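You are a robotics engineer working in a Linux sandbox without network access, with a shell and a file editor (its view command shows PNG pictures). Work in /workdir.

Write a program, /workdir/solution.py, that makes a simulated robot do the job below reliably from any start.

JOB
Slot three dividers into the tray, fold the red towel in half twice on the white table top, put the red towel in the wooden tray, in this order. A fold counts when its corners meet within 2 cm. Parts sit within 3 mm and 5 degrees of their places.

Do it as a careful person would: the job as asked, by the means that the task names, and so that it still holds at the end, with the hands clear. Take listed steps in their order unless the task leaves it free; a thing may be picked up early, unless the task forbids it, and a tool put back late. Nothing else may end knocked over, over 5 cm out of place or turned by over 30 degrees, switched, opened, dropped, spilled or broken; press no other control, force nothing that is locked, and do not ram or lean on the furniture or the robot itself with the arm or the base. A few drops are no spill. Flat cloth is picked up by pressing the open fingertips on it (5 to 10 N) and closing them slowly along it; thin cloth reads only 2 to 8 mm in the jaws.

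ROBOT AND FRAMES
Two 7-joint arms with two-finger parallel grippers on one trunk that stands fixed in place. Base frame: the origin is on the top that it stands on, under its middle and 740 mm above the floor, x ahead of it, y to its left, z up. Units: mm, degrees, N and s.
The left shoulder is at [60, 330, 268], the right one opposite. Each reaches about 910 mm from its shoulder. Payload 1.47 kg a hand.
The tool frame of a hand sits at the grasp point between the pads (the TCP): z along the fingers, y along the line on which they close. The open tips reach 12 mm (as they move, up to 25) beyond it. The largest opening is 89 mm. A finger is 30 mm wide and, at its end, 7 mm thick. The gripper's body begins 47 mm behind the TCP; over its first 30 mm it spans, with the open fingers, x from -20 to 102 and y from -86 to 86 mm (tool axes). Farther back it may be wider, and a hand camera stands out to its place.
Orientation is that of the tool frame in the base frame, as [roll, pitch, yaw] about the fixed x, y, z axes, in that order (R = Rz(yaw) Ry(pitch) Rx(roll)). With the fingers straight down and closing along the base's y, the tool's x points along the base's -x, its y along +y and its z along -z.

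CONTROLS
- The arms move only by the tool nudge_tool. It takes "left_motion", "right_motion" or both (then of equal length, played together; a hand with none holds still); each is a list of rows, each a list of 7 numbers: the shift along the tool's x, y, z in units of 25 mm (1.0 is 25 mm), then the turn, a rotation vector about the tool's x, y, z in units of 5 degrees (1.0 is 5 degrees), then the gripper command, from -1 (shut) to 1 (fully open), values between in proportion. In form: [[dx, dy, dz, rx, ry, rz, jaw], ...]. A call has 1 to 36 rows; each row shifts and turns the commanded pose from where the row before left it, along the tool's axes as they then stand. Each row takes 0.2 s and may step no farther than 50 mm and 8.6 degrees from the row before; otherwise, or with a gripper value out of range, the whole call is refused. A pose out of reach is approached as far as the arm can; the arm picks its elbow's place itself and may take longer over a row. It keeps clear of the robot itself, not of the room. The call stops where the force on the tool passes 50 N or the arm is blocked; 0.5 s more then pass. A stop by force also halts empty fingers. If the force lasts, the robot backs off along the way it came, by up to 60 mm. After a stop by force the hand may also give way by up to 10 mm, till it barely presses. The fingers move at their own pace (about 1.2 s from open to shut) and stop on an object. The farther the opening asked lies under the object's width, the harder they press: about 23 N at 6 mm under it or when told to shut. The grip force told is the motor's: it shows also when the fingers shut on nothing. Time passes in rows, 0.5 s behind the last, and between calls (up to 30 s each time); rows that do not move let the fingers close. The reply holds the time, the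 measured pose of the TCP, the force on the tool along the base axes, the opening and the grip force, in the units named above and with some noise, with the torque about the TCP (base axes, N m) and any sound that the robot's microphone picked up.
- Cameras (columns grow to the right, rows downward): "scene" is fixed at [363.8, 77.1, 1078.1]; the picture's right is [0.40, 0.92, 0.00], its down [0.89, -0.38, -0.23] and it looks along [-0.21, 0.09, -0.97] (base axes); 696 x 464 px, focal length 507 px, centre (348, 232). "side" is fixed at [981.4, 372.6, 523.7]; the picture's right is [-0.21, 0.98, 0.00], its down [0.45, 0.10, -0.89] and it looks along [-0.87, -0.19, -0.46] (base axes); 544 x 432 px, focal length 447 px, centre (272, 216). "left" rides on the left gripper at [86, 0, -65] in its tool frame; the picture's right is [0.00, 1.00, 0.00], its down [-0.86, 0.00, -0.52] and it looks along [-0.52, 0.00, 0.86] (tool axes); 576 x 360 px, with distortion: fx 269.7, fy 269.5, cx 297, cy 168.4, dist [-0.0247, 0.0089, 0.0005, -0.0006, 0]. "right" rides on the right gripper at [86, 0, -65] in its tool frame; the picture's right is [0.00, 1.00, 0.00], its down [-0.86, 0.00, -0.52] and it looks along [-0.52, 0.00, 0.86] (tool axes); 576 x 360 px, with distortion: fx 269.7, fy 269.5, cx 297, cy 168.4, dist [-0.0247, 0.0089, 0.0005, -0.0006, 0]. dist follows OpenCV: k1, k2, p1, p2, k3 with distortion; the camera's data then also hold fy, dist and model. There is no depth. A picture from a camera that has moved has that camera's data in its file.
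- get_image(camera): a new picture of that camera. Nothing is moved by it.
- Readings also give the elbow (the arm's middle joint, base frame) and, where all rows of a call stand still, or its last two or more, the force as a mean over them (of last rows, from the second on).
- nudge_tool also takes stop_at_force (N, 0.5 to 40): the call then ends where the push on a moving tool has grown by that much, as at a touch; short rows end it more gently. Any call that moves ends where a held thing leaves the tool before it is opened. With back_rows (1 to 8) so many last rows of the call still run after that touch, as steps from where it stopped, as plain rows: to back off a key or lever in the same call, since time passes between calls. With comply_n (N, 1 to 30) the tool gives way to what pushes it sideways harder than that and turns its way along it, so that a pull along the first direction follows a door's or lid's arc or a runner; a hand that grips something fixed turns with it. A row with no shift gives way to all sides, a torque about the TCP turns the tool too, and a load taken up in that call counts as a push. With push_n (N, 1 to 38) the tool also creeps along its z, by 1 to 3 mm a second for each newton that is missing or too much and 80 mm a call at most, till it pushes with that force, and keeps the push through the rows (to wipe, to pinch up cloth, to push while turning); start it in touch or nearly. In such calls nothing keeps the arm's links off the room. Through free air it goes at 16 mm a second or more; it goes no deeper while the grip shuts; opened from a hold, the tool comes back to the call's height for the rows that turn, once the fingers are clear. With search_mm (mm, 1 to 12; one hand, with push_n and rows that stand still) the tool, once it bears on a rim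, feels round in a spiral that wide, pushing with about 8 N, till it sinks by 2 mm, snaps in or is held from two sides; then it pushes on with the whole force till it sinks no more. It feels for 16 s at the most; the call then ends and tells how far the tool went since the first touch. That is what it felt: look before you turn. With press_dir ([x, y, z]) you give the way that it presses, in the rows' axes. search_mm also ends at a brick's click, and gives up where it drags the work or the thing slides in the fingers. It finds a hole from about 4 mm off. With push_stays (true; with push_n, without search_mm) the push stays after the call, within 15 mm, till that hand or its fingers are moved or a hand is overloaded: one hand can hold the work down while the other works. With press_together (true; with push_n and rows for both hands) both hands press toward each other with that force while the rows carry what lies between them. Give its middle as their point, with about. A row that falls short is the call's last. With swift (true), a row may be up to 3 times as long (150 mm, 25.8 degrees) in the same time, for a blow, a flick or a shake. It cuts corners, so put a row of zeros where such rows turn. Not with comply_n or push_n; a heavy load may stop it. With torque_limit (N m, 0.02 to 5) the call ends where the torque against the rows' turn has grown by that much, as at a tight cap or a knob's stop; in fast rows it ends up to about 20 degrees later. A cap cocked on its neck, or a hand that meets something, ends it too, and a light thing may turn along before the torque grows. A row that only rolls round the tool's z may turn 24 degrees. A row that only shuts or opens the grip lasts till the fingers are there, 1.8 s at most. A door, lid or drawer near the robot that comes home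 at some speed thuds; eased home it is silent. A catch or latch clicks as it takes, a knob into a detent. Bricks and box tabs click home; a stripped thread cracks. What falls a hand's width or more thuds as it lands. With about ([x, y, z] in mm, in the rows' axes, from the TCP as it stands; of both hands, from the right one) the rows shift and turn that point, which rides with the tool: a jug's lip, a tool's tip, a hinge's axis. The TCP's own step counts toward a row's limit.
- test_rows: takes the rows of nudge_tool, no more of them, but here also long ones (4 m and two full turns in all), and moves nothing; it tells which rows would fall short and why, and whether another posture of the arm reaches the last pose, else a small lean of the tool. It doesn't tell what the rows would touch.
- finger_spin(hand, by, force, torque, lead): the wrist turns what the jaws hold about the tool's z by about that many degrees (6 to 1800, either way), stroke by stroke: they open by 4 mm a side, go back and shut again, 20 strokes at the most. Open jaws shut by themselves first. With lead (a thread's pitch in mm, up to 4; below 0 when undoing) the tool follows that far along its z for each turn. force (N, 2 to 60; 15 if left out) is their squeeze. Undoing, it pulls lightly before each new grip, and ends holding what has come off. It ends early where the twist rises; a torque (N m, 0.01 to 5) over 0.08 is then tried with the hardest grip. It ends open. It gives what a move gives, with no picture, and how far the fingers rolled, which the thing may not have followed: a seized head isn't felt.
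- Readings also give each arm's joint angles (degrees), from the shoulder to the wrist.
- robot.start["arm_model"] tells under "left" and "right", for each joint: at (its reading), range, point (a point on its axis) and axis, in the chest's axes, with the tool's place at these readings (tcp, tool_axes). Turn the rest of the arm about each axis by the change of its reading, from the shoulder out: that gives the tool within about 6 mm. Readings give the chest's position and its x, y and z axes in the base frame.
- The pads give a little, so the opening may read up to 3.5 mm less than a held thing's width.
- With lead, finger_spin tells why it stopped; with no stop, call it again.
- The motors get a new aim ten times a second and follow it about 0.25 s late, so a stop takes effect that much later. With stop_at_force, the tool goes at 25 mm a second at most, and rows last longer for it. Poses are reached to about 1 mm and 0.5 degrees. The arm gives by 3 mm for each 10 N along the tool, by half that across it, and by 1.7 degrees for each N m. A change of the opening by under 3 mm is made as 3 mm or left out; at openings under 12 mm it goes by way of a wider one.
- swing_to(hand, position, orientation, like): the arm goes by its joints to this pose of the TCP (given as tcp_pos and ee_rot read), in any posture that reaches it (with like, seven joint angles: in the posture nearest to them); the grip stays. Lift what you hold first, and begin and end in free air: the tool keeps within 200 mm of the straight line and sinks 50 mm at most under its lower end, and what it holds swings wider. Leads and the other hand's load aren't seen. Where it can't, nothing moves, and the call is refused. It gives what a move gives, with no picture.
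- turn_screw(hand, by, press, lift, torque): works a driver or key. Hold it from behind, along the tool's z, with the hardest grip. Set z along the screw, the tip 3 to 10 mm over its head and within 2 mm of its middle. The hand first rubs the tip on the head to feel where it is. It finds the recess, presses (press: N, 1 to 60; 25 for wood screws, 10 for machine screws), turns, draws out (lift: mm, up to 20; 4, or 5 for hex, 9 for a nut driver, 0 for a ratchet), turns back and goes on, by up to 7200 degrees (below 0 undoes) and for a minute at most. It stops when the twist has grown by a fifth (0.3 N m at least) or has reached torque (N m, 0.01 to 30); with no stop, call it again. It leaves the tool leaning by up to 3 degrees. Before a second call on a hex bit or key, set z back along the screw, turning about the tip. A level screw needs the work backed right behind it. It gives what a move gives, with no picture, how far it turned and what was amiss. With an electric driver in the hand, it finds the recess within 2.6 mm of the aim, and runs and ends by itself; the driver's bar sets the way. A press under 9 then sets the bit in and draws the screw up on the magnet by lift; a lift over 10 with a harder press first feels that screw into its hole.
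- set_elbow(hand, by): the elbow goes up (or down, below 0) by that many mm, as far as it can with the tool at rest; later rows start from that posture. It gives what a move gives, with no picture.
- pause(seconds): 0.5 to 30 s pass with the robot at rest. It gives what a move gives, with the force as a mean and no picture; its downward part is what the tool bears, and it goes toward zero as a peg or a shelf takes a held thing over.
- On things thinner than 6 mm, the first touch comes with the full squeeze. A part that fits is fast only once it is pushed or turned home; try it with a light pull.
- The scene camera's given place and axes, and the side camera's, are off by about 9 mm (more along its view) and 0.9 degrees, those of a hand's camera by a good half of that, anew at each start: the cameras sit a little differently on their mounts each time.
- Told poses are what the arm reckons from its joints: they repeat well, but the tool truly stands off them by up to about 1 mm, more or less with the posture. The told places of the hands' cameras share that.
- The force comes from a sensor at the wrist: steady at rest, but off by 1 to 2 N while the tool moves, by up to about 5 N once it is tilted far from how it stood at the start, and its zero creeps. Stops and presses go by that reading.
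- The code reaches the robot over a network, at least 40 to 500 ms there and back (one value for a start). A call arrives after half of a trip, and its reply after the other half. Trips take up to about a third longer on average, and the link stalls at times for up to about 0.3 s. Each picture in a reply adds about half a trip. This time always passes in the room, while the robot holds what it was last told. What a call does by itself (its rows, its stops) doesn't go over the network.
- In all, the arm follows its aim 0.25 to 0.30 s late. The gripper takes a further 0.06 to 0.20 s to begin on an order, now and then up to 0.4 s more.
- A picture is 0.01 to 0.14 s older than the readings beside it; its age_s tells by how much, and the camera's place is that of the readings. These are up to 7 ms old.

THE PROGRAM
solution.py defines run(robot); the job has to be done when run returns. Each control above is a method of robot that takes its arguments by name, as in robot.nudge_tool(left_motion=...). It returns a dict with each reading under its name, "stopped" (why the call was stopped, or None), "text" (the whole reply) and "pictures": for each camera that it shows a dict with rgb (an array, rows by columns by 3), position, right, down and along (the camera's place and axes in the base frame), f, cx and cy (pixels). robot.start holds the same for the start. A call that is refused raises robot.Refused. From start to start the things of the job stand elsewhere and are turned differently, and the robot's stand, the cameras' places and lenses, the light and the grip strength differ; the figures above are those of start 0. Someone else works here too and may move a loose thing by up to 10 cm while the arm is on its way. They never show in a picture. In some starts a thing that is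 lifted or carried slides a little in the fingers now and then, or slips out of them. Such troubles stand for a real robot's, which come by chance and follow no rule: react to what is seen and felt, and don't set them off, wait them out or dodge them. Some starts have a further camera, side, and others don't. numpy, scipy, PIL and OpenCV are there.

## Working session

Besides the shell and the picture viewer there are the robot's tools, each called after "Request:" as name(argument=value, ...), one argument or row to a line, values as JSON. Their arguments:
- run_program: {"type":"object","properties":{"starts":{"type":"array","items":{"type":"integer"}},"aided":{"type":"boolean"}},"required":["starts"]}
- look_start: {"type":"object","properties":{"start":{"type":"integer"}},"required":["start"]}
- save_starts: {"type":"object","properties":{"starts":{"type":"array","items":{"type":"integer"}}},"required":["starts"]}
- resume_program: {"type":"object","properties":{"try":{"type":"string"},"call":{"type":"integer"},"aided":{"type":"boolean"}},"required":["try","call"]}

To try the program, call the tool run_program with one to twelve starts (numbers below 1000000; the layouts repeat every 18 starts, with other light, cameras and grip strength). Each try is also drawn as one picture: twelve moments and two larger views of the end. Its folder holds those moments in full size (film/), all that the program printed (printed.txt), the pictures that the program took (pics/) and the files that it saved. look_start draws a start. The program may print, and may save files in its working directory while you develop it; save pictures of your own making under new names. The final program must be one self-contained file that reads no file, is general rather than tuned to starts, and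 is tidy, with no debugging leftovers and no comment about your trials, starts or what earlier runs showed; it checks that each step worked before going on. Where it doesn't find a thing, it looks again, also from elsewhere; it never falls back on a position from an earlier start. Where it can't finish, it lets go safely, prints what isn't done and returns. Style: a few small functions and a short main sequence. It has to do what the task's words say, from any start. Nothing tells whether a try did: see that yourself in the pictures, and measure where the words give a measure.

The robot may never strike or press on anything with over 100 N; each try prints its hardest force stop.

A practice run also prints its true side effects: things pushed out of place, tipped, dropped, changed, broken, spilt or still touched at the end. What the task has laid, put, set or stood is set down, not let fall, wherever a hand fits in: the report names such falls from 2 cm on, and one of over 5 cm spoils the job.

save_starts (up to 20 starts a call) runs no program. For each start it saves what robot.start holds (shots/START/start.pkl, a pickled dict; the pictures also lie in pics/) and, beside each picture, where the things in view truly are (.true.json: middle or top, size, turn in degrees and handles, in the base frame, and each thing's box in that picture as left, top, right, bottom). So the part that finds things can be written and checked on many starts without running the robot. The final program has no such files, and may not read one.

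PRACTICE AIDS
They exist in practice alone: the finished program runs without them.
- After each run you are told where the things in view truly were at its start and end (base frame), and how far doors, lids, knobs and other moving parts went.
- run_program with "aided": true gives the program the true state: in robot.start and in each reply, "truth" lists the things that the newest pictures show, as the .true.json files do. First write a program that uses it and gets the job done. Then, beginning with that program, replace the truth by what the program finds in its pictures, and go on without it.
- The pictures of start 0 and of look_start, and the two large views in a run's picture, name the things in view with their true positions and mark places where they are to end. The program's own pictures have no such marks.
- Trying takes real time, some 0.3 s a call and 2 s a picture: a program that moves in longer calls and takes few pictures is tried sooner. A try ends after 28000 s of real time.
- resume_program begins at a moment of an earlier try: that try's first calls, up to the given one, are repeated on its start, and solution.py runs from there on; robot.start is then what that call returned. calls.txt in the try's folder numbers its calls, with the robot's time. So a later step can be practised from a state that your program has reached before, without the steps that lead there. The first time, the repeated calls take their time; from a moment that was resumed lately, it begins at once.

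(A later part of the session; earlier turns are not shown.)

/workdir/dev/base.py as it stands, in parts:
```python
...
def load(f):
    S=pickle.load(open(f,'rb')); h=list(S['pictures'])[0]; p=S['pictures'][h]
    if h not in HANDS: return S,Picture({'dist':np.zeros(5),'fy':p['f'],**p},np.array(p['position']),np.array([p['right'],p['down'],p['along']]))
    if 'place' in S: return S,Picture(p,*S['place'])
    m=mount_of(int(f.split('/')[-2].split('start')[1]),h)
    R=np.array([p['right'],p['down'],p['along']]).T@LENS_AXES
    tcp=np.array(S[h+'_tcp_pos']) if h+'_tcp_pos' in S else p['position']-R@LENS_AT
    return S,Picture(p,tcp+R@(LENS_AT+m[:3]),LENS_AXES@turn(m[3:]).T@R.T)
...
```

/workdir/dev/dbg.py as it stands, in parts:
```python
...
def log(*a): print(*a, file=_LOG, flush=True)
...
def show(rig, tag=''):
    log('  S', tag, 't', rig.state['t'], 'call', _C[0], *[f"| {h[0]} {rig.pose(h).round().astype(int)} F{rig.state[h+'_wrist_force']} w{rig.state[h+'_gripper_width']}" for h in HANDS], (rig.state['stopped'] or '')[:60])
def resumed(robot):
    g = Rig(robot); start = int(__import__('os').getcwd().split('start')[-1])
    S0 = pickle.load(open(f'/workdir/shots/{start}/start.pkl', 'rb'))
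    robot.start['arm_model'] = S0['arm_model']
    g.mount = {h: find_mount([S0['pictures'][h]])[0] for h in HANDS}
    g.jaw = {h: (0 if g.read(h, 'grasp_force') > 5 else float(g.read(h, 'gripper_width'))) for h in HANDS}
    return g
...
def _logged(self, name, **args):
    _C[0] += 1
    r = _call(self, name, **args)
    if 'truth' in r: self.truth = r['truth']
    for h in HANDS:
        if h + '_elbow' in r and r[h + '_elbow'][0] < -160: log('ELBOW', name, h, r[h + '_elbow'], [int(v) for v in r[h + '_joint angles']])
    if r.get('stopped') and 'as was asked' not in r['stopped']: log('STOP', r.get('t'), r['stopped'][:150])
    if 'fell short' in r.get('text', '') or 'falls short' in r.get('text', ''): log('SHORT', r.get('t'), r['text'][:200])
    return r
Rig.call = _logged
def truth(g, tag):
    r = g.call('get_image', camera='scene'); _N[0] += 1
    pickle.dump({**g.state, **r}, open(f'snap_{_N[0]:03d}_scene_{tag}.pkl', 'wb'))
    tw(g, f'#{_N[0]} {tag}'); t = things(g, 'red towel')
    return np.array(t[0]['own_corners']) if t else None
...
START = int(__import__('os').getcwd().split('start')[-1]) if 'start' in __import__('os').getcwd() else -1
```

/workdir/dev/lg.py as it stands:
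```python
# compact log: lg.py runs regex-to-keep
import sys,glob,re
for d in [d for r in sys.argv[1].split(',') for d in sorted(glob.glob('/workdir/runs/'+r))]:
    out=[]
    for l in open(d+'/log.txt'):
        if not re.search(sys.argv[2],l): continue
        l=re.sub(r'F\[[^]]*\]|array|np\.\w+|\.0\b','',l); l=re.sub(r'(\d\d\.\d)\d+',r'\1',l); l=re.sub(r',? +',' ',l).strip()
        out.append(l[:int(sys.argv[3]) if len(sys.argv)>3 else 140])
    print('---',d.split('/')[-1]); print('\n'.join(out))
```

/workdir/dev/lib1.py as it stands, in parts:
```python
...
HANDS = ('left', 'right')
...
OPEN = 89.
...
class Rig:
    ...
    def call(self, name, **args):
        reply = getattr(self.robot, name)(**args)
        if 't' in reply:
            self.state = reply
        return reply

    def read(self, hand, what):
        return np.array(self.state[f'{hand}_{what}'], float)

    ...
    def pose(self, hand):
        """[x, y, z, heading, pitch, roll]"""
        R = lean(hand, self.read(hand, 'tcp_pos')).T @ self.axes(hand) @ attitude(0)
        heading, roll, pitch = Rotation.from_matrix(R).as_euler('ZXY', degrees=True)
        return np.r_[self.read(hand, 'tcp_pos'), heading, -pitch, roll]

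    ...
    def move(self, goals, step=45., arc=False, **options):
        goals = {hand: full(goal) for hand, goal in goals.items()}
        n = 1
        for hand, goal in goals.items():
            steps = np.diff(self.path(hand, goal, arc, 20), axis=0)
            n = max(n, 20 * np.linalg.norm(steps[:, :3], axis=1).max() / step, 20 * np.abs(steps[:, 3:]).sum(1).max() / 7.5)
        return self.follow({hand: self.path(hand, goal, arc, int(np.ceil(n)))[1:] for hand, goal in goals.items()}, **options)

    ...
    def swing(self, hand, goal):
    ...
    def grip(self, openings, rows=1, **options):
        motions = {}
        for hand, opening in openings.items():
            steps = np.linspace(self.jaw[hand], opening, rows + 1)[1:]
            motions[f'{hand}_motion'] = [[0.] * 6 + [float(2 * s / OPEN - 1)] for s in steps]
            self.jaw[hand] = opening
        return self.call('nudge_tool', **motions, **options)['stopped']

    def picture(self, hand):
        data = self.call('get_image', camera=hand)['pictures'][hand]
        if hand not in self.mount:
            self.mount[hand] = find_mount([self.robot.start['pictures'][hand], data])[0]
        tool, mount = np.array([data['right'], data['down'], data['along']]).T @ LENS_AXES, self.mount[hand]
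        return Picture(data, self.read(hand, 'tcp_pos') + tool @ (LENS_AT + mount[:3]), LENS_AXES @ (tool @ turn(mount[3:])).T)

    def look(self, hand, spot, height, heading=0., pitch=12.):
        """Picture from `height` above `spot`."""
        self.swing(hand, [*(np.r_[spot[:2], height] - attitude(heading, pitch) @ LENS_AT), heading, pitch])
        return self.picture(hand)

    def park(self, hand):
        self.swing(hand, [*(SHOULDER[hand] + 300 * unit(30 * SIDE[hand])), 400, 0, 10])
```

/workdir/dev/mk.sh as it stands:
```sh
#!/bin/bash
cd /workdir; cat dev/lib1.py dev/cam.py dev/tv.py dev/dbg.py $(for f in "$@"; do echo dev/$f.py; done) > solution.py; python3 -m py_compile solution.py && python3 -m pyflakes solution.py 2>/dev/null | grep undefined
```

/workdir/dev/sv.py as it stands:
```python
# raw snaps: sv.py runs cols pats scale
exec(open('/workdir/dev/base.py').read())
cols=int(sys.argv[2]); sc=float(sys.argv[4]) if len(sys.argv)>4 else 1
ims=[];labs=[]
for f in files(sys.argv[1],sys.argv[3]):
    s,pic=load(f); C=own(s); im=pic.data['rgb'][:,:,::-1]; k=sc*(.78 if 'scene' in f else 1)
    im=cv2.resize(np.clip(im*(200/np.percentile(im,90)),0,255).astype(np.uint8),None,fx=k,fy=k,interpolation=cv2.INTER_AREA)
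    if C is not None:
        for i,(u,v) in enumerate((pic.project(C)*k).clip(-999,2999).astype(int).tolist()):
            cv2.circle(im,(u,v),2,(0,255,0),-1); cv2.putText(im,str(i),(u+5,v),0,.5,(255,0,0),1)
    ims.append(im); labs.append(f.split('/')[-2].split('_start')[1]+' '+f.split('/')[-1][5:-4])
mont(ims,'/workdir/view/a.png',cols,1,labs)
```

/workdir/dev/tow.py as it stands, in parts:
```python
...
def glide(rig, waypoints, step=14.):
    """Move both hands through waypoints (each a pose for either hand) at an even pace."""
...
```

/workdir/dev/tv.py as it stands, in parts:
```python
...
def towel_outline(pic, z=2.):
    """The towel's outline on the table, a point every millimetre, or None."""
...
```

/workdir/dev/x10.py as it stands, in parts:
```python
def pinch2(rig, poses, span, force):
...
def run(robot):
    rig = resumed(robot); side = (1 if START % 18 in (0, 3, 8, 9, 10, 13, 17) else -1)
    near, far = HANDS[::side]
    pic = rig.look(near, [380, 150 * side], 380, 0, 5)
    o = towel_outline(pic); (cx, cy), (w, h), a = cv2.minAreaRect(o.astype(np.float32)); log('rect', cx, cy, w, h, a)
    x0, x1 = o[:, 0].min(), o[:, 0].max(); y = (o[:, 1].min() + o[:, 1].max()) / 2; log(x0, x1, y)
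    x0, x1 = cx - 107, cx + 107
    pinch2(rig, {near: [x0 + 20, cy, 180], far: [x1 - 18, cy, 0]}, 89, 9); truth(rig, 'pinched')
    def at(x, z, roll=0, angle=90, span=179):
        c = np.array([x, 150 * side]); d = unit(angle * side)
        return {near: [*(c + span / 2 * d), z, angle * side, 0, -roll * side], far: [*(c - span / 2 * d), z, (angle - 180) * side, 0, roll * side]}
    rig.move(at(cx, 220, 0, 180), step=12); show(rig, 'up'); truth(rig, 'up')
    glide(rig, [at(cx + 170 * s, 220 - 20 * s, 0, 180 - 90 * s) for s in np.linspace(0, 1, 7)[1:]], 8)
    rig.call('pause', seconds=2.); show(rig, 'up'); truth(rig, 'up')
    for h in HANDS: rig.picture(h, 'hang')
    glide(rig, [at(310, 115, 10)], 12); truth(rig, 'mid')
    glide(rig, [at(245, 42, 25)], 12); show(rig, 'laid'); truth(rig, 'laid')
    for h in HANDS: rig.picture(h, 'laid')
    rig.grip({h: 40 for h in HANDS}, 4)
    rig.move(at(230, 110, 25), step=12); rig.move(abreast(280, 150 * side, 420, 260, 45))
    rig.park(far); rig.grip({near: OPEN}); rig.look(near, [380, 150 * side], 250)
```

```bash
cd /workdir; cat runs/042_start8/log.txt | cut -c1-200; python3 dev/sv.py 042_start8 3 hang,left_laid,right_laid,run 0.9
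```

```text
  T #1 run t 316.6 call 2 ([[415, -11, 2], [416, 312, 1], [414, 321, 1], [415, -6, 1]], 0.51, 9.0)
rect 308.87322998046875 154.8930206298828 213.8545684814453 328.9952697753906 0.3902011811733246
201.0017553566247 415.99530047713074 155.4999330846877
  S over t 321.0 call 3 | l [222 155 120 180   0   0] F[1.0, 0.1, 0.2] w88.8 | r [ 320 -480  400    0   10    0] F[-0.2, 0.4, 0.3] w59.6 
  S over t 326.2 call 5 | l [222 155 120 180   0   0] F[0.9, 0.1, 0.2] w88.8 | r [398 154 120   0   0   0] F[-0.5, 0.1, 0.4] w59.6 
  S touch t 331.1 call 7 | l [222 154  15 180   0   0] F[0.5, 0.2, 0.6] w88.8 | r [398 156  16   0   0   0] F[-0.2, 0.2, 1.8] w88.8 stopped in row 10 (right hand): the force on the tool change
  S pressed t 332.6 call 8 | l [ 223  153   14 -180    0    0] F[-0.8, 1.0, 8.8] w89.3 | r [399 157  15   0   0   0] F[-1.8, -1.3, 9.9] w89.3 
  S pinched t 342.3 call 10 | l [220 157  41 180   0   0] F[1.3, 0.2, -0.5] w4.5 | r [398 154  39   0   0   0] F[-1.2, 0.2, 0.2] w4.8 
  T #2 pinched t 342.3 call 11 ([[415, 26, 2], [429, 262, 2], [427, 277, 1], [415, 28, 1]], 0.41, 48.0)
  S up t 346.3 call 12 | l [219 150 220 180   0   0] F[3.2, 0.2, -0.2] w4.5 | r [397 150 220   0   0   0] F[-2.1, 0.1, 0.2] w4.8 
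  T #3 up t 346.3 call 13 ([[415, 145, 68], [422, 152, 86], [421, 153, 63], [407, 152, 69]], 0.07, 229.0)
  S up t 357.0 call 16 | l [423 235 206 106   0   0] F[0.9, -0.5, -0.2] w4.5 | r [476  63 204 -79   0   0] F[-0.7, 1.0, 0.2] w4.8 
  T #4 up t 357.0 call 17 ([[473, 47, 51], [483, 40, 71], [480, 41, 46], [478, 53, 51]], 0.07, 212.0)
  T #5 hang t 357.0 call 18 ([[473, 47, 51], [483, 40, 71], [480, 41, 46], [478, 53, 51]], 0.07, 212.0)
  T #6 hang t 357.0 call 19 ([[473, 47, 51], [483, 40, 71], [480, 41, 46], [478, 53, 51]], 0.07, 212.0)
  T #7 mid t 358.5 call 21 ([[457, 51, 40], [466, 42, 59], [466, 45, 34], [464, 57, 40]], 0.07, 206.0)
  S laid t 360.1 call 22 | l [398 234 187 104   0  -3] F[0.3, -0.1, -0.4] w4.5 | r [426  63 172 -82   0   4] F[-0.7, 0.1, 0.4] w4.8 
  T #8 laid t 360.1 call 23 ([[425, 55, 20], [436, 44, 39], [433, 48, 14], [433, 60, 19]], 0.07, 192.0)
  T #9 laid t 360.1 call 24 ([[422, 54, 20], [433, 44, 39], [431, 48, 14], [431, 60, 19]], 0.07, 192.0)
  T #10 laid t 360.1 call 25 ([[424, 55, 20], [435, 44, 39], [433, 48, 14], [433, 60, 19]], 0.07, 192.0)
  T #11 run t 379.8 call 33 ([[493, -3, -726], [470, 153, -732], [366, -2, -736], [444, 3, -739]], 0.28, -675.0)
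```

```bash
cd /workdir; tail -34 runs/042_start8/calls.txt | cut -c1-260; python3 - <<'E'
import pickle
for f in ('004_scene_up','007_scene_mid','008_scene_laid'):
    s=pickle.load(open(f'/workdir/runs/042_start8/snap_{f}.pkl','rb'))
    print(s['left_joint angles'],s['right_joint angles'],s['left_elbow'],s['right_elbow'])
s=pickle.load(open(f'/workdir/runs/042_start8/snap_009_left_laid.pkl','rb')); print(s['text'][:1500])
E
python3 dev/sv.py 042_start8 3 scene 0.9
```

```text
169 315.0 s get_image
170 316.6 s swing_to
171 316.7 s get_image
172 321.0 s swing_to
173 323.7 s swing_to
174 326.2 s swing_to
175 328.4 s nudge_tool
176 331.1 s nudge_tool
177 332.6 s nudge_tool
178 341.0 s nudge_tool
179 342.3 s nudge_tool
180 342.4 s get_image
181 346.3 s nudge_tool
182 346.4 s get_image
183 353.3 s nudge_tool
184 354.1 s nudge_tool
185 357.0 s pause
186 357.1 s get_image
187 357.2 s get_image
188 357.4 s get_image
189 358.5 s nudge_tool
190 358.6 s get_image
191 360.1 s nudge_tool
192 360.2 s get_image
193 360.3 s get_image
194 360.5 s get_image
195 363.0 s nudge_tool
196 366.4 s nudge_tool
197 367.2 s nudge_tool
198 370.6 s swing_to
199 373.2 s swing_to
200 374.7 s nudge_tool
201 379.8 s swing_to
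202 379.9 s get_image
[137.7, -115.3, -42.7, 128.6, -82.9, 142.0, -175.2] [53.3, 20.8, -11.8, 94.4, 4.8, 65.0, 118.9] [292.1, 492.9, 177.0] [160.1, -214.0, 524.2]
[136.2, -115.6, -44.0, 130.7, -82.3, 141.2, -175.2] [55.4, 18.0, -11.8, 100.5, 3.3, 60.9, 122.7] [288.2, 498.0, 175.8] [148.0, -221.0, 531.1]
[131.1, -115.9, -47.7, 136.7, -81.7, 137.7, -175.4] [58.7, 13.6, -11.6, 110.7, 0.0, 52.5, 129.0] [272.9, 514.9, 171.8] [131.1, -234.0, 541.1]
t: 360.1
left_tcp_pos: [398.3, 233.7, 186.8]
left_ee_rot: [177.4, -0.3, 104.4]
left_wrist_force: [0.3, -0.1, -0.4]
left_wrist_torque: [0.02, 0.03, 0.05]
left_gripper_width: 4.5
left_grasp_force: 20.8
left_joint angles: [131.1, -115.9, -47.7, 136.7, -81.7, 137.7, -175.4]
left_elbow: [272.9, 514.9, 171.8]
left hand out of reach, approached as far as the arm can: row 3 (row 3: joint 2, 7 at its end (1 is at the shoulder); short by 11.0 mm and 2.0 degrees)
right_tcp_pos: [426.2, 62.6, 172.1]
right_ee_rot: [-175.6, 0.1, -81.5]
right_wrist_force: [-0.7, 0.1, 0.4]
right_wrist_torque: [0.01, -0.1, 0.05]
right_gripper_width: 4.8
right_grasp_force: 20.8
right_joint angles: [58.7, 13.6, -11.6, 110.7, 0.0, 52.5, 129.0]
right_elbow: [131.1, -234.0, 541.1]
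left joints allow a turn about the tool's z of: [0.0, -360.0]
right joints allow a turn about the tool's z of: [50.0, -310.0]
chest position: [-0.1, -0.1, 268.1]
chest axes: [[1.0, 0.0, 0.0], [0.0, 1.0, 0.0], [0.0, 0.0, 1.0]]
```

```bash
cd /workdir; python3 - <<'E'
s=open('dev/dbg.py').read()
s=s.replace("""    if 'fell short' in r.get('text', '') or 'falls short' in r.get('text', ''): log('SHORT', r.get('t'), r['text'][:200])
""","""    for line in r.get('text', '').split('\\n'):
        if ('short' in line or 'out of reach' in line) and name != 'get_image': log('SHORT', r.get('t'), line[:200])
""")
s+='''def variant():
    n = json.load(open('/workdir/dev/var.json')); json.dump(n + 1, open('/workdir/dev/var.json', 'w')); log('VARIANT', n)
    return n
'''
open('dev/dbg.py','w').write(s)
s=open('dev/x10.py').read()
i=s.index("    x0, x1 = cx - 107")
s=s[:i]+'''    x0, x1 = cx - 107, cx + 107
    v = variant()
    span, force, inset, edge = [(89, 16, 18, 0), (68, 10, 18, 0), (56, 8, 12, 1), (89, 6, 6, 0)][v]
    H = (-90 * side, 90 * side) if edge else (180, 0)
    pinch2(rig, {near: [x0 + max(inset, 12), cy, H[0]], far: [x1 - inset, cy, H[1]]}, span, force); truth(rig, 'pinched')
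    a, b = rig.pose(near)[0], rig.pose(far)[0]
    if edge: a, b = a + 20, b - 20
    def at(y, z, roll=0, dx=10):
        if edge: return {near: [a + dx, y, z, H[0], -roll, 0], far: [b + dx, y, z, H[1], roll, 0]}
        return {near: [a + dx, y, z, 180, 0, -roll * side], far: [b + dx, y, z, 0, 0, roll * side]}
    rig.move(at(cy, 210, 0, 0), step=12); show(rig, 'up'); truth(rig, 'up')
    rig.move(at(230 * side, 200), step=12); rig.call('pause', seconds=2.); show(rig, 'up'); truth(rig, 'up')
    glide(rig, [at(75 * side, 115, 10), at(10 * side, 42, 25)], 10); show(rig, 'laid'); truth(rig, 'laid')
    rig.picture(far, 'laid')
    rig.grip({h: 40 for h in HANDS}, 4)
    rig.move(at(-5 * side, 110, 25), step=12); rig.move(at(10 * side, 200), step=25)
    rig.park(far); rig.grip({near: OPEN}); rig.look(near, [400, 110 * side], 240)
'''
open('dev/x10.py','w').write(s)
E
echo 0 > dev/var.json; dev/mk.sh tow x10
```

```text
(no output)
```

Request:
resume_program(
  try="040_start8",
  call=169,
  aided=true,
)

```text
start 8: the program ran to its end; ended at 431 s after 27 calls; force stops 0; side effects: none; picture: runs/043_start8/film.png
truly, at the start (base frame, mm): tray divider middle [262.0, -159.0, 30.0], turned 145.0 degrees; tray divider middle [284.0, -126.0, 30.0], turned 145.0 degrees; tray divider middle [307.0, -93.0, 30.0], turned 145.0 degrees; red towel middle [210.0, 162.0, 20.0], its own corners [[270.0, 258.0, 1.0], [165.0, 260.0, 3.0], [83.0, 53.0, 1.0], [297.0, 104.0, 1.0]], 28% lying open; white table top top [100.0, 200.0, 0.0], turned 90.0 degrees; wooden tray top [274.0, 550.0, 6.0], turned 90.0 degrees; wooden tray middle [222.0, 550.0, 20.0], turned 90.0 degrees; slotted block middle [284.0, -126.0, 11.0], turned 145.0 degrees
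truly, at the end (base frame, mm): tray divider middle [264.0, -163.0, 30.0], turned 146.0 degrees; tray divider middle [286.0, -129.0, 30.0], turned 146.0 degrees; tray divider middle [310.0, -96.0, 30.0], turned 146.0 degrees; red towel middle [325.0, 64.0, 11.0], its own corners [[434.0, 121.0, 1.0], [425.0, 136.0, 9.0], [415.0, 150.0, 8.0], [422.0, 140.0, 5.0]], 25% lying open; white table top top [100.0, 200.0, 0.0], turned 90.0 degrees; wooden tray top [274.0, 550.0, 6.0], turned 90.0 degrees; slotted block middle [286.0, -129.0, 11.0], turned 146.0 degrees
```

Request:
resume_program(
  try="040_start8",
  call=169,
  aided=true,
)

```text
start 8: the program ran to its end; ended at 372 s after 27 calls; force stops 0; side effects: none; picture: runs/044_start8/film.png
truly, at the start (base frame, mm): tray divider middle [262.0, -159.0, 30.0], turned 145.0 degrees; tray divider middle [284.0, -126.0, 30.0], turned 145.0 degrees; tray divider middle [307.0, -93.0, 30.0], turned 145.0 degrees; red towel middle [210.0, 162.0, 20.0], its own corners [[270.0, 258.0, 1.0], [165.0, 260.0, 3.0], [83.0, 53.0, 1.0], [297.0, 104.0, 1.0]], 28% lying open; white table top top [100.0, 200.0, 0.0], turned 90.0 degrees; wooden tray top [274.0, 550.0, 6.0], turned 90.0 degrees; wooden tray middle [222.0, 550.0, 20.0], turned 90.0 degrees; slotted block middle [284.0, -126.0, 11.0], turned 145.0 degrees
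truly, at the end (base frame, mm): tray divider middle [264.0, -163.0, 30.0], turned 146.0 degrees; tray divider middle [286.0, -130.0, 30.0], turned 146.0 degrees; tray divider middle [311.0, -97.0, 30.0], turned 147.0 degrees; red towel middle [318.0, 54.0, 4.0], its own corners [[422.0, 113.0, 1.0], [408.0, 128.0, 1.0], [400.0, 163.0, 1.0], [419.0, 122.0, 7.0]], 29% lying open; white table top top [100.0, 200.0, 0.0], turned 90.0 degrees; wooden tray top [274.0, 550.0, 6.0], turned 90.0 degrees; slotted block middle [286.0, -130.0, 11.0], turned 147.0 degrees
```

Request:
resume_program(
  try="040_start8",
  call=169,
  aided=true,
)

```text
start 8: the program ran to its end; ended at 369 s after 27 calls; force stops 0; side effects: none; picture: runs/045_start8/film.png
truly, at the start (base frame, mm): tray divider middle [262.0, -159.0, 30.0], turned 145.0 degrees; tray divider middle [284.0, -126.0, 30.0], turned 145.0 degrees; tray divider middle [307.0, -93.0, 30.0], turned 145.0 degrees; red towel middle [210.0, 162.0, 20.0], its own corners [[270.0, 258.0, 1.0], [165.0, 260.0, 3.0], [83.0, 53.0, 1.0], [297.0, 104.0, 1.0]], 28% lying open; white table top top [100.0, 200.0, 0.0], turned 90.0 degrees; wooden tray top [274.0, 550.0, 6.0], turned 90.0 degrees; wooden tray middle [222.0, 550.0, 20.0], turned 90.0 degrees; slotted block middle [284.0, -126.0, 11.0], turned 145.0 degrees
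truly, at the end (base frame, mm): tray divider middle [262.0, -159.0, 30.0], turned 145.0 degrees; tray divider middle [284.0, -126.0, 30.0], turned 145.0 degrees; tray divider middle [307.0, -93.0, 30.0], turned 145.0 degrees; red towel middle [288.0, 92.0, 12.0], its own corners [[429.0, 102.0, 1.0], [410.0, 152.0, 1.0], [338.0, 246.0, 1.0], [250.0, 62.0, 1.0]], 34% lying open; white table top top [100.0, 200.0, 0.0], turned 90.0 degrees; wooden tray top [274.0, 550.0, 6.0], turned 90.0 degrees; slotted block middle [284.0, -126.0, 11.0], turned 145.0 degrees
```

Request:
resume_program(
  try="040_start8",
  call=169,
  aided=true,
)

```text
start 8: the program ran to its end; ended at 370 s after 27 calls; force stops 0; side effects: none; picture: runs/046_start8/film.png
truly, at the start (base frame, mm): tray divider middle [262.0, -159.0, 30.0], turned 145.0 degrees; tray divider middle [284.0, -126.0, 30.0], turned 145.0 degrees; tray divider middle [307.0, -93.0, 30.0], turned 145.0 degrees; red towel middle [210.0, 162.0, 20.0], its own corners [[270.0, 258.0, 1.0], [165.0, 260.0, 3.0], [83.0, 53.0, 1.0], [297.0, 104.0, 1.0]], 28% lying open; white table top top [100.0, 200.0, 0.0], turned 90.0 degrees; wooden tray top [274.0, 550.0, 6.0], turned 90.0 degrees; wooden tray middle [222.0, 550.0, 20.0], turned 90.0 degrees; slotted block middle [284.0, -126.0, 11.0], turned 145.0 degrees
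truly, at the end (base frame, mm): tray divider middle [266.0, -165.0, 30.0], turned 147.0 degrees; tray divider middle [288.0, -131.0, 30.0], turned 147.0 degrees; tray divider middle [314.0, -100.0, 30.0], turned 147.0 degrees; red towel middle [327.0, 60.0, 5.0], its own corners [[427.0, 120.0, 1.0], [435.0, 123.0, 6.0], [435.0, 140.0, 5.0], [426.0, 129.0, 3.0]], 27% lying open; white table top top [100.0, 200.0, 0.0], turned 90.0 degrees; wooden tray top [274.0, 550.0, 6.0], turned 90.0 degrees; slotted block middle [288.0, -132.0, 11.0], turned 147.0 degrees
```

```bash
cd /workdir; python3 dev/lg.py '04[3-6]_start8' 'VARI|SHORT|STOP|S pinched|T #[2357]|Error' 130; python3 dev/sv.py '04[3-6]_start8' 4 right_laid,007_left 0.8
```

```text
--- 043_start8
VARIANT 0
STOP 401.2 stopped in row 7 (left hand): the held thing left the tool; the commanded pose is now the measured one
S pinched t 401.2 call 10 | l [ 218 156 32 -180 0 0] w9.5 | r [397 153 29 0 0 0] w12.3 stopped in row 7 (left hand): the held thin
T #2 pinched t 401.2 call 11 ([[420 25 2] [418 269 1] [416 278 1] [421 30 1]] 0.4 35)
T #3 up t 405.2 call 13 ([[420 148 51] [412 149 72] [407 147 48] [418 157 54]] 0.07 215)
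SHORT 406.4 left hand out of reach approached as far as the arm can: row 2 (row 2: the arm would meet the other arm; short by 7 mm
T #5 laid t 414.7 call 18 ([[434 121 1] [425 135 8] [415 150 7] [423 139 5]] 0.22 50)
T #7 run t 430.3 call 27 ([[434 121 1] [425 136 9] [415 150 8] [422 140 5]] 0.25 34)
--- 044_start8
VARIANT 1
S pinched t 343.8 call 10 | l [ 218 156 41 -180 0 0] w5.3 | r [396 153 39 0 0 0] w4.8
T #2 pinched t 343.8 call 11 ([[413 24 2] [411 282 1] [406 301 1] [413 28 1]] 0.43 45)
T #3 up t 347.6 call 13 ([[413 154 55] [405 158 58] [389 155 23] [408 161 55]] 0.06 215)
SHORT 348.8 left hand out of reach approached as far as the arm can: row 2 (row 2: the arm would meet the other arm; short by 10 m
T #5 laid t 357 call 18 ([[422 114 1] [407 128 1] [398 164 1] [418 123 7]] 0.23 46)
T #7 run t 372.2 call 27 ([[422 113 1] [408 128 1] [400 163 1] [419 122 7]] 0.29 20)
--- 045_start8
VARIANT 2
S pinched t 339.2 call 10 | l [215 154 43 -90 0 0] w11.2 | r [399 154 38 90 -1 1] w7.6
T #2 pinched t 339.2 call 11 ([[423 -5 2] [419 306 1] [416 319 1] [421 -2 1]] 0.49 27)
SHORT 342.3 left hand out of reach approached as far as the arm can: row 11 (row 11: the arm would meet the other arm; short by 11
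T #3 up t 342.3 call 13 ([[421 132 30] [403 176 27] [395 276 2] [357 37 1]] 0.29 156)
STOP 345.9 stopped in row 8 (left hand): the arm was blocked (arm near the other arm); the commanded pose is now the measured one
T #5 laid t 354.5 call 18 ([[431 110 1] [408 148 1] [337 247 1] [253 62 1]] 0.33 42)
T #7 run t 369.3 call 27 ([[429 102 1] [410 152 1] [338 246 1] [250 62 1]] 0.34 49)
--- 046_start8
VARIANT 3
S pinched t 340.6 call 10 | l [ 213 157 43 -180 1 0] w3.6 | r [410 153 42 0 0 0] w4.8
T #2 pinched t 340.6 call 11 ([[415 26 2] [431 262 2] [429 277 1] [416 28 1]] 0.4 51)
T #3 up t 344.4 call 13 ([[416 146 56] [420 157 77] [424 150 55] [412 153 58]] 0.07 217)
SHORT 346.2 left hand out of reach approached as far as the arm can: row 5 (row 5: the arm would meet the other arm; short by 10 m
T #5 laid t 354.9 call 18 ([[427 119 1] [435 124 6] [435 140 5] [426 129 3]] 0.23 49)
T #7 run t 370.2 call 27 ([[427 120 1] [435 123 6] [435 140 5] [426 129 3]] 0.27 20)
```

View /workdir/view/a.png

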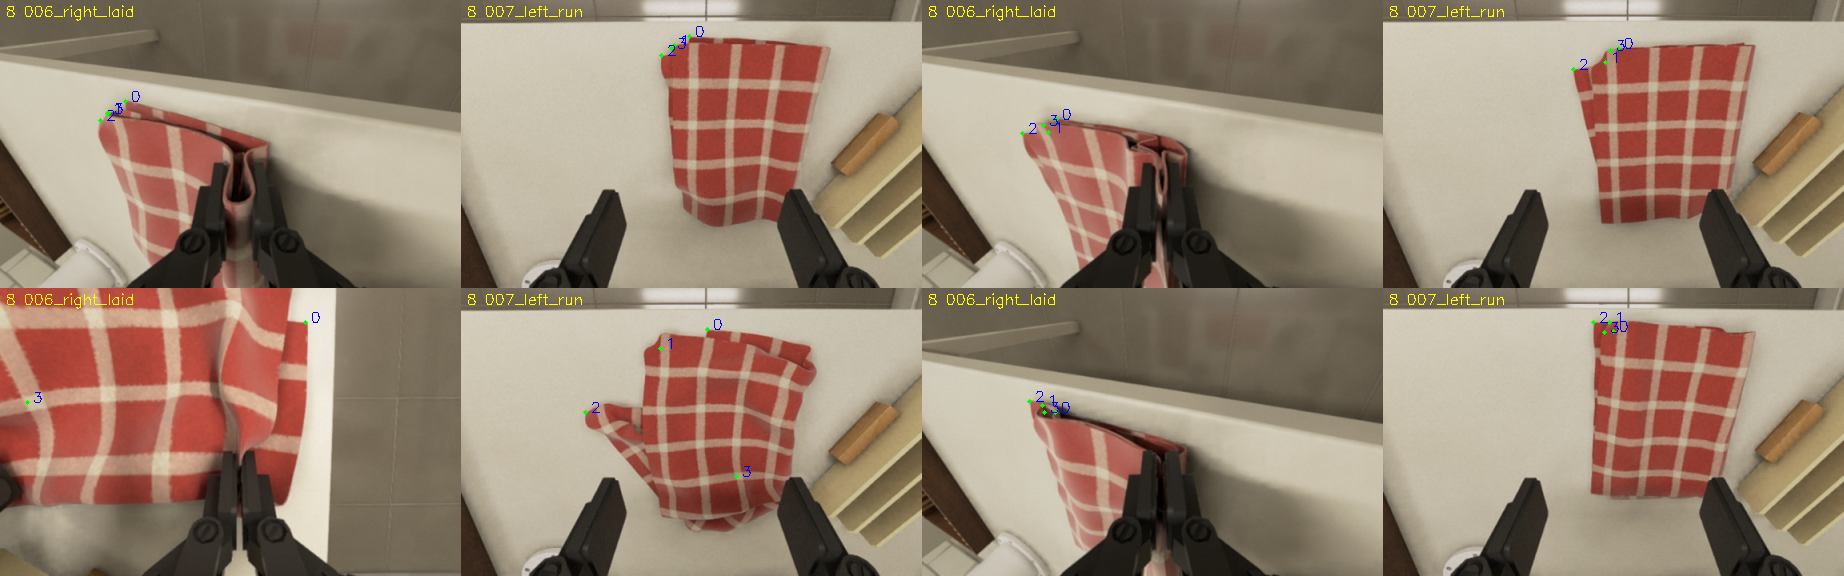

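```bash
cd /workdir; tail -3 runs/046_start8/calls.txt; cat > dev/x11.py <<'E'
def jog(rig, hand, start, end, heading):
    rig.jaw[hand] = 0
    rig.swing(hand, [*start, 100, heading, 0]); rig.grip({hand: 0})
    rig.move({hand: [*start, 40, heading, 0]}, step=25)
    rig.move({hand: [*start, 20, heading, 0]}, step=3, stop_at_force=3); z = rig.pose(hand)[2]; show(rig, 'touch')
    rig.move({hand: [*end, z, heading, 0]}, step=4, push_n=2); show(rig, 'pushed'); truth(rig, 'pushed'); rig.picture(hand, 'pushed')
    back = np.array(end) + .3 * (np.array(start) - end)
    rig.move({hand: [*back, z + 2, heading, 0]}, step=4)
    rig.move({hand: [*back, 100, heading, 0]}, step=25); truth(rig, 'jogged')

@guarded
def run(robot):
    rig = resumed(robot); side = (1 if START % 18 in (0, 3, 8, 9, 10, 13, 17) else -1)
    near, far = HANDS[::side]
    jog(rig, near, [420, 165], [420, 114 + 7], 0)
    rig.grip({near: OPEN}); rig.look(near, [400, 110 * side], 240)
E
dev/mk.sh tow x11
```

```text
194 366.0 s nudge_tool
195 370.2 s swing_to
196 370.3 s get_image
```

Request:
resume_program(
  try="046_start8",
  call=196,
  aided=true,
)

```text
start 8: the program ran to its end; ended at 387 s after 13 calls; force stops 0; side effects: none; picture: runs/047_start8/film.png
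truly, at the start (base frame, mm): tray divider middle [262.0, -159.0, 30.0], turned 145.0 degrees; tray divider middle [284.0, -126.0, 30.0], turned 145.0 degrees; tray divider middle [307.0, -93.0, 30.0], turned 145.0 degrees; red towel middle [210.0, 162.0, 20.0], its own corners [[270.0, 258.0, 1.0], [165.0, 260.0, 3.0], [83.0, 53.0, 1.0], [297.0, 104.0, 1.0]], 28% lying open; white table top top [100.0, 200.0, 0.0], turned 90.0 degrees; wooden tray top [274.0, 550.0, 6.0], turned 90.0 degrees; wooden tray middle [222.0, 550.0, 20.0], turned 90.0 degrees; slotted block middle [284.0, -126.0, 11.0], turned 145.0 degrees
truly, at the end (base frame, mm): tray divider middle [266.0, -165.0, 30.0], turned 147.0 degrees; tray divider middle [288.0, -131.0, 30.0], turned 147.0 degrees; tray divider middle [314.0, -100.0, 30.0], turned 147.0 degrees; red towel middle [326.0, 55.0, 5.0], its own corners [[428.0, 111.0, 1.0], [431.0, 101.0, 6.0], [437.0, 117.0, 4.0], [426.0, 119.0, 4.0]], 26% lying open; white table top top [100.0, 200.0, 0.0], turned 90.0 degrees; wooden tray top [274.0, 550.0, 6.0], turned 90.0 degrees; slotted block middle [288.0, -132.0, 11.0], turned 147.0 degrees
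```

```bash
cd /workdir; python3 dev/lg.py '047_start8' '.' 130; python3 dev/sv.py '046_start8,047_start8' 3 007_left,left_pushed,004_left 1.1
```

```text
--- 047_start8
S touch t 377.8 call 4 | l [420 164 24 0 0 0] w0 | r [ 320 -480 400 0 10 0] w39.5 stopped in row 7 (left hand): the force on the t
S pushed t 380.7 call 5 | l [419 122 24 0 0 0] w0 | r [ 320 -480 400 0 10 0] w39.5
T #1 pushed t 380.7 call 6 ([[428 109 2] [432 93 7] [435 112 2] [424 114 2]] 0.26 29)
T #2 pushed t 380.7 call 7 ([[428 109 2] [432 93 7] [435 112 2] [424 114 2]] 0.26 29)
T #3 jogged t 383.7 call 10 ([[428 111 1] [431 101 6] [437 117 4] [426 119 4]] 0.26 23)
T #4 run t 387.3 call 13 ([[428 111 1] [431 101 6] [437 117 4] [426 119 4]] 0.26 23)
```

View /workdir/view/a.png

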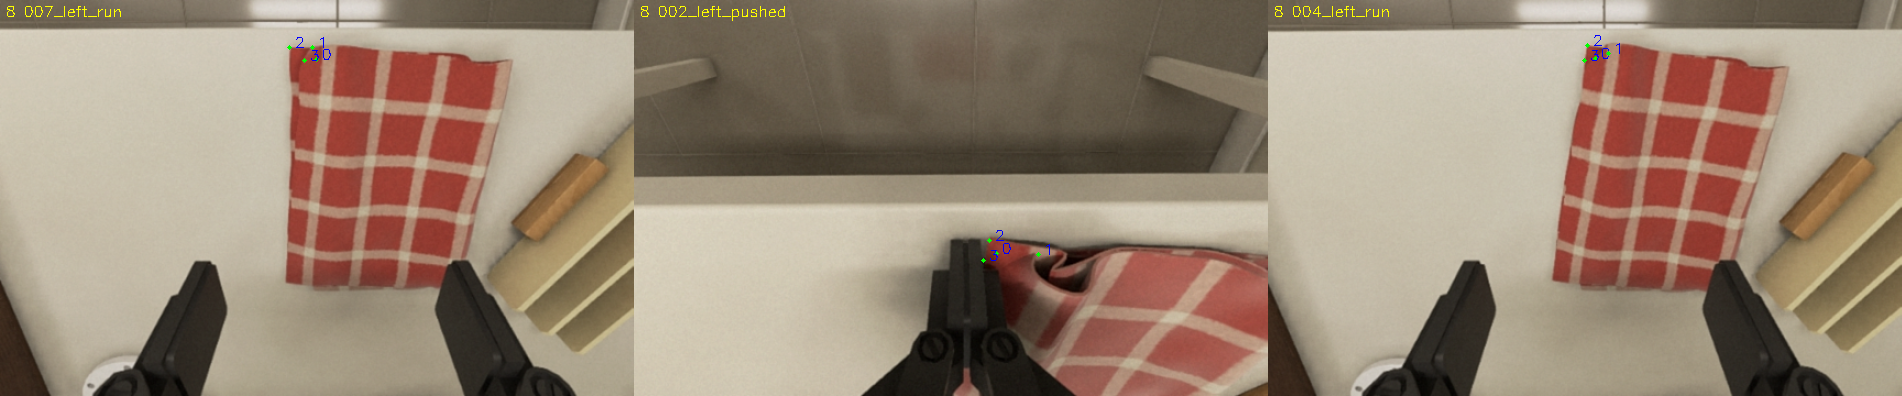

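```bash
cd /workdir; tail -1 runs/047_start8/calls.txt; python3 - <<'E'
s=open('dev/x10.py').read(); p=s[:s.index('@guarded')]
j=open('dev/x11.py').read(); j=j[:j.index('@guarded')]
open('dev/xl.py','w').write(p+j)
E
cat > dev/x12.py <<'E'
@guarded
def run(robot):
    rig = resumed(robot); side = 1
    near, far = HANDS[::side]
    o = towel_outline(rig.look(near, [400, 60 * side], 240)); x = 322; y = o[np.abs(o[:, 0] - x) < 15, 1].min(); log('crease', y)
    v = variant(); span, way = [(54, -1), (70, 1)][v]
    pinch2(rig, {near: [x, y - 6 + span / 2, 0]}, span, 5); truth(rig, 'pinched')
    rig.move({near: [x, y + 60, 120, 0]}, step=12); rig.move({near: [x, 120, 260, 0]}, step=12); truth(rig, 'up'); show(rig, 'up')
    rig.grip({far: OPEN})
    rig.swing(far, [x + 30, -60, 200, -90, -70]); rig.picture(far, 'hang')
    rig.move({near: [x, 120, 260, 90]}, step=12); rig.picture(far, 'hang'); rig.move({near: [x, 120, 260, 0]}, step=12)
    rig.park(far)
    C = truth(rig, 'up'); drop = 260 - C[:, 2].min()
    at = lambda s, z, roll=0: {near: [276, 550 + way * s, z, 0, 0, -way * roll]}
    rig.move(at(-70, 260), step=20, arc=True); rig.call('pause', seconds=2.)
    rig.move(at(-75, drop + 12), step=12); truth(rig, 'over')
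    rig.move(at(-10, drop - 20), step=8); rig.move(at(45, 100, 10), step=8); rig.move(at(70, 48, 20), step=8); truth(rig, 'laid'); show(rig, 'laid')
    rig.picture(near, 'laid')
    rig.grip({near: 30}, 3); rig.move(at(80, 110, 20), step=10)
    rig.grip({near: OPEN}); rig.look(near, [370, 550], 260)
E
echo 0 > dev/var.json; dev/mk.sh tow xl x12
```

```text
209 387.4 s get_image
```

Request:
resume_program(
  try="047_start8",
  call=209,
  aided=true,
)

```text
start 8: the program ran to its end; ended at 458 s after 36 calls; force stops 0; side effects: none; picture: runs/048_start8/film.png
truly, at the start (base frame, mm): tray divider middle [262.0, -159.0, 30.0], turned 145.0 degrees; tray divider middle [284.0, -126.0, 30.0], turned 145.0 degrees; tray divider middle [307.0, -93.0, 30.0], turned 145.0 degrees; red towel middle [210.0, 162.0, 20.0], its own corners [[270.0, 258.0, 1.0], [165.0, 260.0, 3.0], [83.0, 53.0, 1.0], [297.0, 104.0, 1.0]], 28% lying open; white table top top [100.0, 200.0, 0.0], turned 90.0 degrees; wooden tray top [274.0, 550.0, 6.0], turned 90.0 degrees; wooden tray middle [222.0, 550.0, 20.0], turned 90.0 degrees; slotted block middle [284.0, -126.0, 11.0], turned 145.0 degrees
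truly, at the end (base frame, mm): tray divider middle [266.0, -165.0, 30.0], turned 147.0 degrees; tray divider middle [288.0, -131.0, 30.0], turned 147.0 degrees; tray divider middle [314.0, -100.0, 30.0], turned 147.0 degrees; red towel middle [272.0, 534.0, 28.0], its own corners [[348.0, 591.0, 7.0], [320.0, 578.0, 12.0], [334.0, 597.0, 11.0], [329.0, 623.0, 13.0]], 16% lying open; white table top top [100.0, 200.0, 0.0], turned 90.0 degrees; wooden tray top [274.0, 550.0, 6.0], turned 90.0 degrees; wooden tray middle [222.0, 550.0, 20.0], turned 90.0 degrees
```

Request:
resume_program(
  try="047_start8",
  call=209,
  aided=true,
)

```text
start 8: the program ran to its end; ended at 454 s after 36 calls; force stops 0; side effects: none; picture: runs/049_start8/film.png
truly, at the start (base frame, mm): tray divider middle [262.0, -159.0, 30.0], turned 145.0 degrees; tray divider middle [284.0, -126.0, 30.0], turned 145.0 degrees; tray divider middle [307.0, -93.0, 30.0], turned 145.0 degrees; red towel middle [210.0, 162.0, 20.0], its own corners [[270.0, 258.0, 1.0], [165.0, 260.0, 3.0], [83.0, 53.0, 1.0], [297.0, 104.0, 1.0]], 28% lying open; white table top top [100.0, 200.0, 0.0], turned 90.0 degrees; wooden tray top [274.0, 550.0, 6.0], turned 90.0 degrees; wooden tray middle [222.0, 550.0, 20.0], turned 90.0 degrees; slotted block middle [284.0, -126.0, 11.0], turned 145.0 degrees
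truly, at the end (base frame, mm): tray divider middle [266.0, -165.0, 30.0], turned 147.0 degrees; tray divider middle [288.0, -131.0, 30.0], turned 147.0 degrees; tray divider middle [314.0, -100.0, 30.0], turned 147.0 degrees; red towel middle [277.0, 594.0, 20.0], its own corners [[365.0, 508.0, 7.0], [354.0, 576.0, 7.0], [368.0, 511.0, 7.0], [356.0, 517.0, 9.0]], 17% lying open; white table top top [100.0, 200.0, 0.0], turned 90.0 degrees; wooden tray top [274.0, 550.0, 6.0], turned 90.0 degrees; wooden tray middle [222.0, 550.0, 20.0], turned 90.0 degrees
```

```bash
cd /workdir; python3 dev/lg.py '04[89]_start8' 'VARI|SHORT|STOP|S pinched|S laid|T #(2|3|7|8|10) |Error' 130; python3 dev/sv.py '04[89]_start8' 4 hang,left_laid,010_left 0.8
```

```text
--- 048_start8
VARIANT 0
S pinched t 407.1 call 8 | l [322 8 42 0 0 0] w3.6 | r [ 320 -480 400 0 10 0] w39.5
T #2 pinched t 407.1 call 9 ([[426 112 1] [431 102 6] [435 119 5] [423 121 5]] 0.23 48)
T #3 up t 413 call 12 ([[394 109 68] [384 120 111] [390 121 87] [391 131 62]] 0.08 251)
T #7 over t 441.8 call 26 ([[346 623 18] [333 634 59] [341 636 36] [337 646 11]] 0.09 203)
T #8 laid t 450.1 call 30 ([[348 591 7] [320 578 12] [335 597 11] [329 623 13]] 0.15 92)
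S laid t 450.1 call 30 | l [275 481 48 0 0 20] w3.6 | r [ 320 -480 400 0 10 0] w88.8
T #10 run t 458.2 call 36 ([[348 591 7] [320 578 12] [334 597 11] [329 623 13]] 0.16 93)
--- 049_start8
VARIANT 1
S pinched t 402.5 call 8 | l [321 13 42 0 0 0] w6.4 | r [ 320 -480 400 0 10 0] w39.5
T #2 pinched t 402.5 call 9 ([[429 93 1] [432 83 6] [439 99 6] [427 101 5]] 0.21 50)
T #3 up t 408.1 call 12 ([[400 135 120] [401 147 136] [409 150 111] [398 140 125]] 0.1 267)
T #7 over t 437.9 call 26 ([[336 491 18] [335 502 32] [344 506 7] [332 497 23]] 0.1 175)
T #8 laid t 445.3 call 30 ([[365 509 7] [354 576 7] [368 511 7] [356 517 9]] 0.16 55)
S laid t 445.3 call 30 | l [276 620 47 0 0 -20] w5.6 | r [ 320 -480 400 0 10 0] w88.8
T #10 run t 453.6 call 36 ([[365 508 7] [354 576 7] [368 511 7] [356 517 9]] 0.17 53)
```

View /workdir/view/a.png

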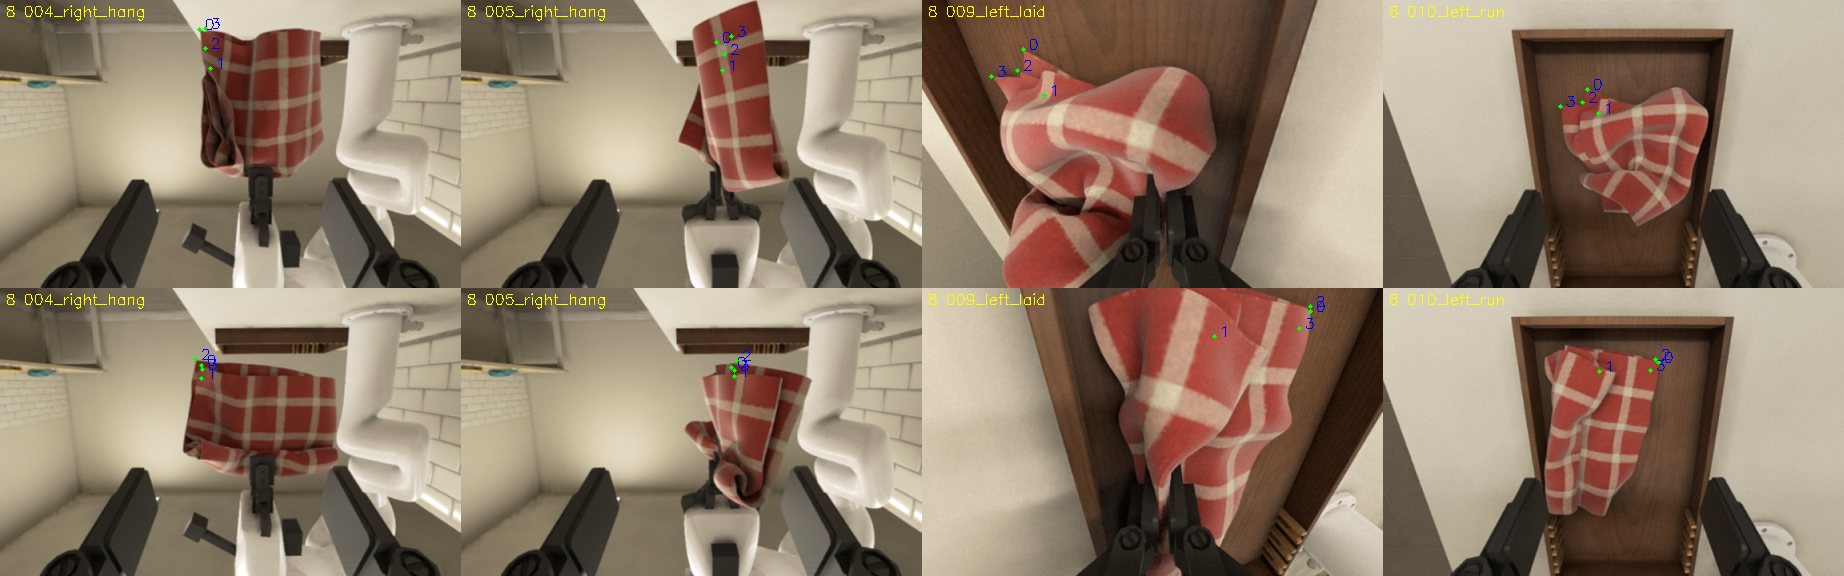

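```bash
cd /workdir; cat > dev/x13.py <<'E'
@guarded
def run(robot):
    rig = resumed(robot); side = (1 if START % 18 in (0, 3, 8, 9, 10, 13, 17) else -1)
    near, far = HANDS[::side]
    o = towel_outline(rig.look(near, [380, 150 * side], 380, 0, 5)); (cx, cy), (w, h), a = cv2.minAreaRect(o.astype(np.float32))
    v = variant(); dx, force = [(15, 9), (45, 9)][v]
    x = cx + dx
    pinch2(rig, {near: [x, cy, 0]}, 89, force); truth(rig, 'pinched'); rig.picture(near, 'pinched')
    at = lambda y, z, roll=0: {near: [x, y * side, z, 0, 0, -roll * side]}
    rig.move(at(cy * side, 230), step=12); truth(rig, 'up')
    rig.grip({far: OPEN}); rig.swing(far, [x + 30, -60, 180, -90, -70]); rig.picture(far, 'hang'); rig.park(far)
    C = truth(rig, 'up'); drop = 230 - C[:, 2].min()
    rig.move(at(20, drop + 15), step=12); rig.call('pause', seconds=2.); truth(rig, 'over')
    rig.move(at(170, drop - 55), step=10); rig.move(at(270, 70, 15), step=10); rig.move(at(320, 42, 25), step=10); truth(rig, 'laid')
    rig.grip({near: 40}, 4); rig.move(at(335, 110, 25), step=12)
    rig.grip({near: OPEN}); rig.look(near, [400, 240 * side], 240)
E
echo 0 > dev/var.json; dev/mk.sh tow xl x13
```

```text
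(no output)
```

Request:
resume_program(
  try="040_start8",
  call=169,
  aided=true,
)

```text
start 8: the program ran to its end; ended at 378 s after 31 calls; force stops 0; side effects: none; picture: runs/050_start8/film.png
truly, at the start (base frame, mm): tray divider middle [262.0, -159.0, 30.0], turned 145.0 degrees; tray divider middle [284.0, -126.0, 30.0], turned 145.0 degrees; tray divider middle [307.0, -93.0, 30.0], turned 145.0 degrees; red towel middle [210.0, 162.0, 20.0], its own corners [[270.0, 258.0, 1.0], [165.0, 260.0, 3.0], [83.0, 53.0, 1.0], [297.0, 104.0, 1.0]], 28% lying open; white table top top [100.0, 200.0, 0.0], turned 90.0 degrees; wooden tray top [274.0, 550.0, 6.0], turned 90.0 degrees; wooden tray middle [222.0, 550.0, 20.0], turned 90.0 degrees; slotted block middle [284.0, -126.0, 11.0], turned 145.0 degrees
truly, at the end (base frame, mm): tray divider middle [262.0, -159.0, 30.0], turned 145.0 degrees; tray divider middle [284.0, -126.0, 30.0], turned 145.0 degrees; tray divider middle [307.0, -93.0, 30.0], turned 145.0 degrees; red towel middle [314.0, 263.0, 9.0], its own corners [[416.0, 178.0, 2.0], [368.0, 192.0, 1.0], [418.0, 186.0, 1.0], [414.0, 179.0, 1.0]], 26% lying open; white table top top [100.0, 200.0, 0.0], turned 90.0 degrees; wooden tray top [274.0, 550.0, 6.0], turned 90.0 degrees; wooden tray middle [222.0, 550.0, 20.0], turned 90.0 degrees; slotted block middle [284.0, -126.0, 11.0], turned 145.0 degrees
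```

Request:
resume_program(
  try="040_start8",
  call=169,
  aided=true,
)

```text
start 8: the program ran to its end; ended at 370 s after 29 calls; force stops 0; side effects: none; picture: runs/051_start8/film.png
truly, at the start (base frame, mm): tray divider middle [262.0, -159.0, 30.0], turned 145.0 degrees; tray divider middle [284.0, -126.0, 30.0], turned 145.0 degrees; tray divider middle [307.0, -93.0, 30.0], turned 145.0 degrees; red towel middle [210.0, 162.0, 20.0], its own corners [[270.0, 258.0, 1.0], [165.0, 260.0, 3.0], [83.0, 53.0, 1.0], [297.0, 104.0, 1.0]], 28% lying open; white table top top [100.0, 200.0, 0.0], turned 90.0 degrees; wooden tray top [274.0, 550.0, 6.0], turned 90.0 degrees; wooden tray middle [222.0, 550.0, 20.0], turned 90.0 degrees; slotted block middle [284.0, -126.0, 11.0], turned 145.0 degrees
truly, at the end (base frame, mm): tray divider middle [262.0, -159.0, 30.0], turned 145.0 degrees; tray divider middle [284.0, -126.0, 30.0], turned 145.0 degrees; tray divider middle [307.0, -93.0, 30.0], turned 145.0 degrees; red towel middle [330.0, 250.0, 12.0], its own corners [[445.0, 205.0, 2.0], [419.0, 200.0, 2.0], [417.0, 175.0, 2.0], [435.0, 195.0, 1.0]], 25% lying open; white table top top [100.0, 200.0, 0.0], turned 90.0 degrees; wooden tray top [274.0, 550.0, 6.0], turned 90.0 degrees; wooden tray middle [222.0, 550.0, 20.0], turned 90.0 degrees; slotted block middle [284.0, -126.0, 11.0], turned 145.0 degrees
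```

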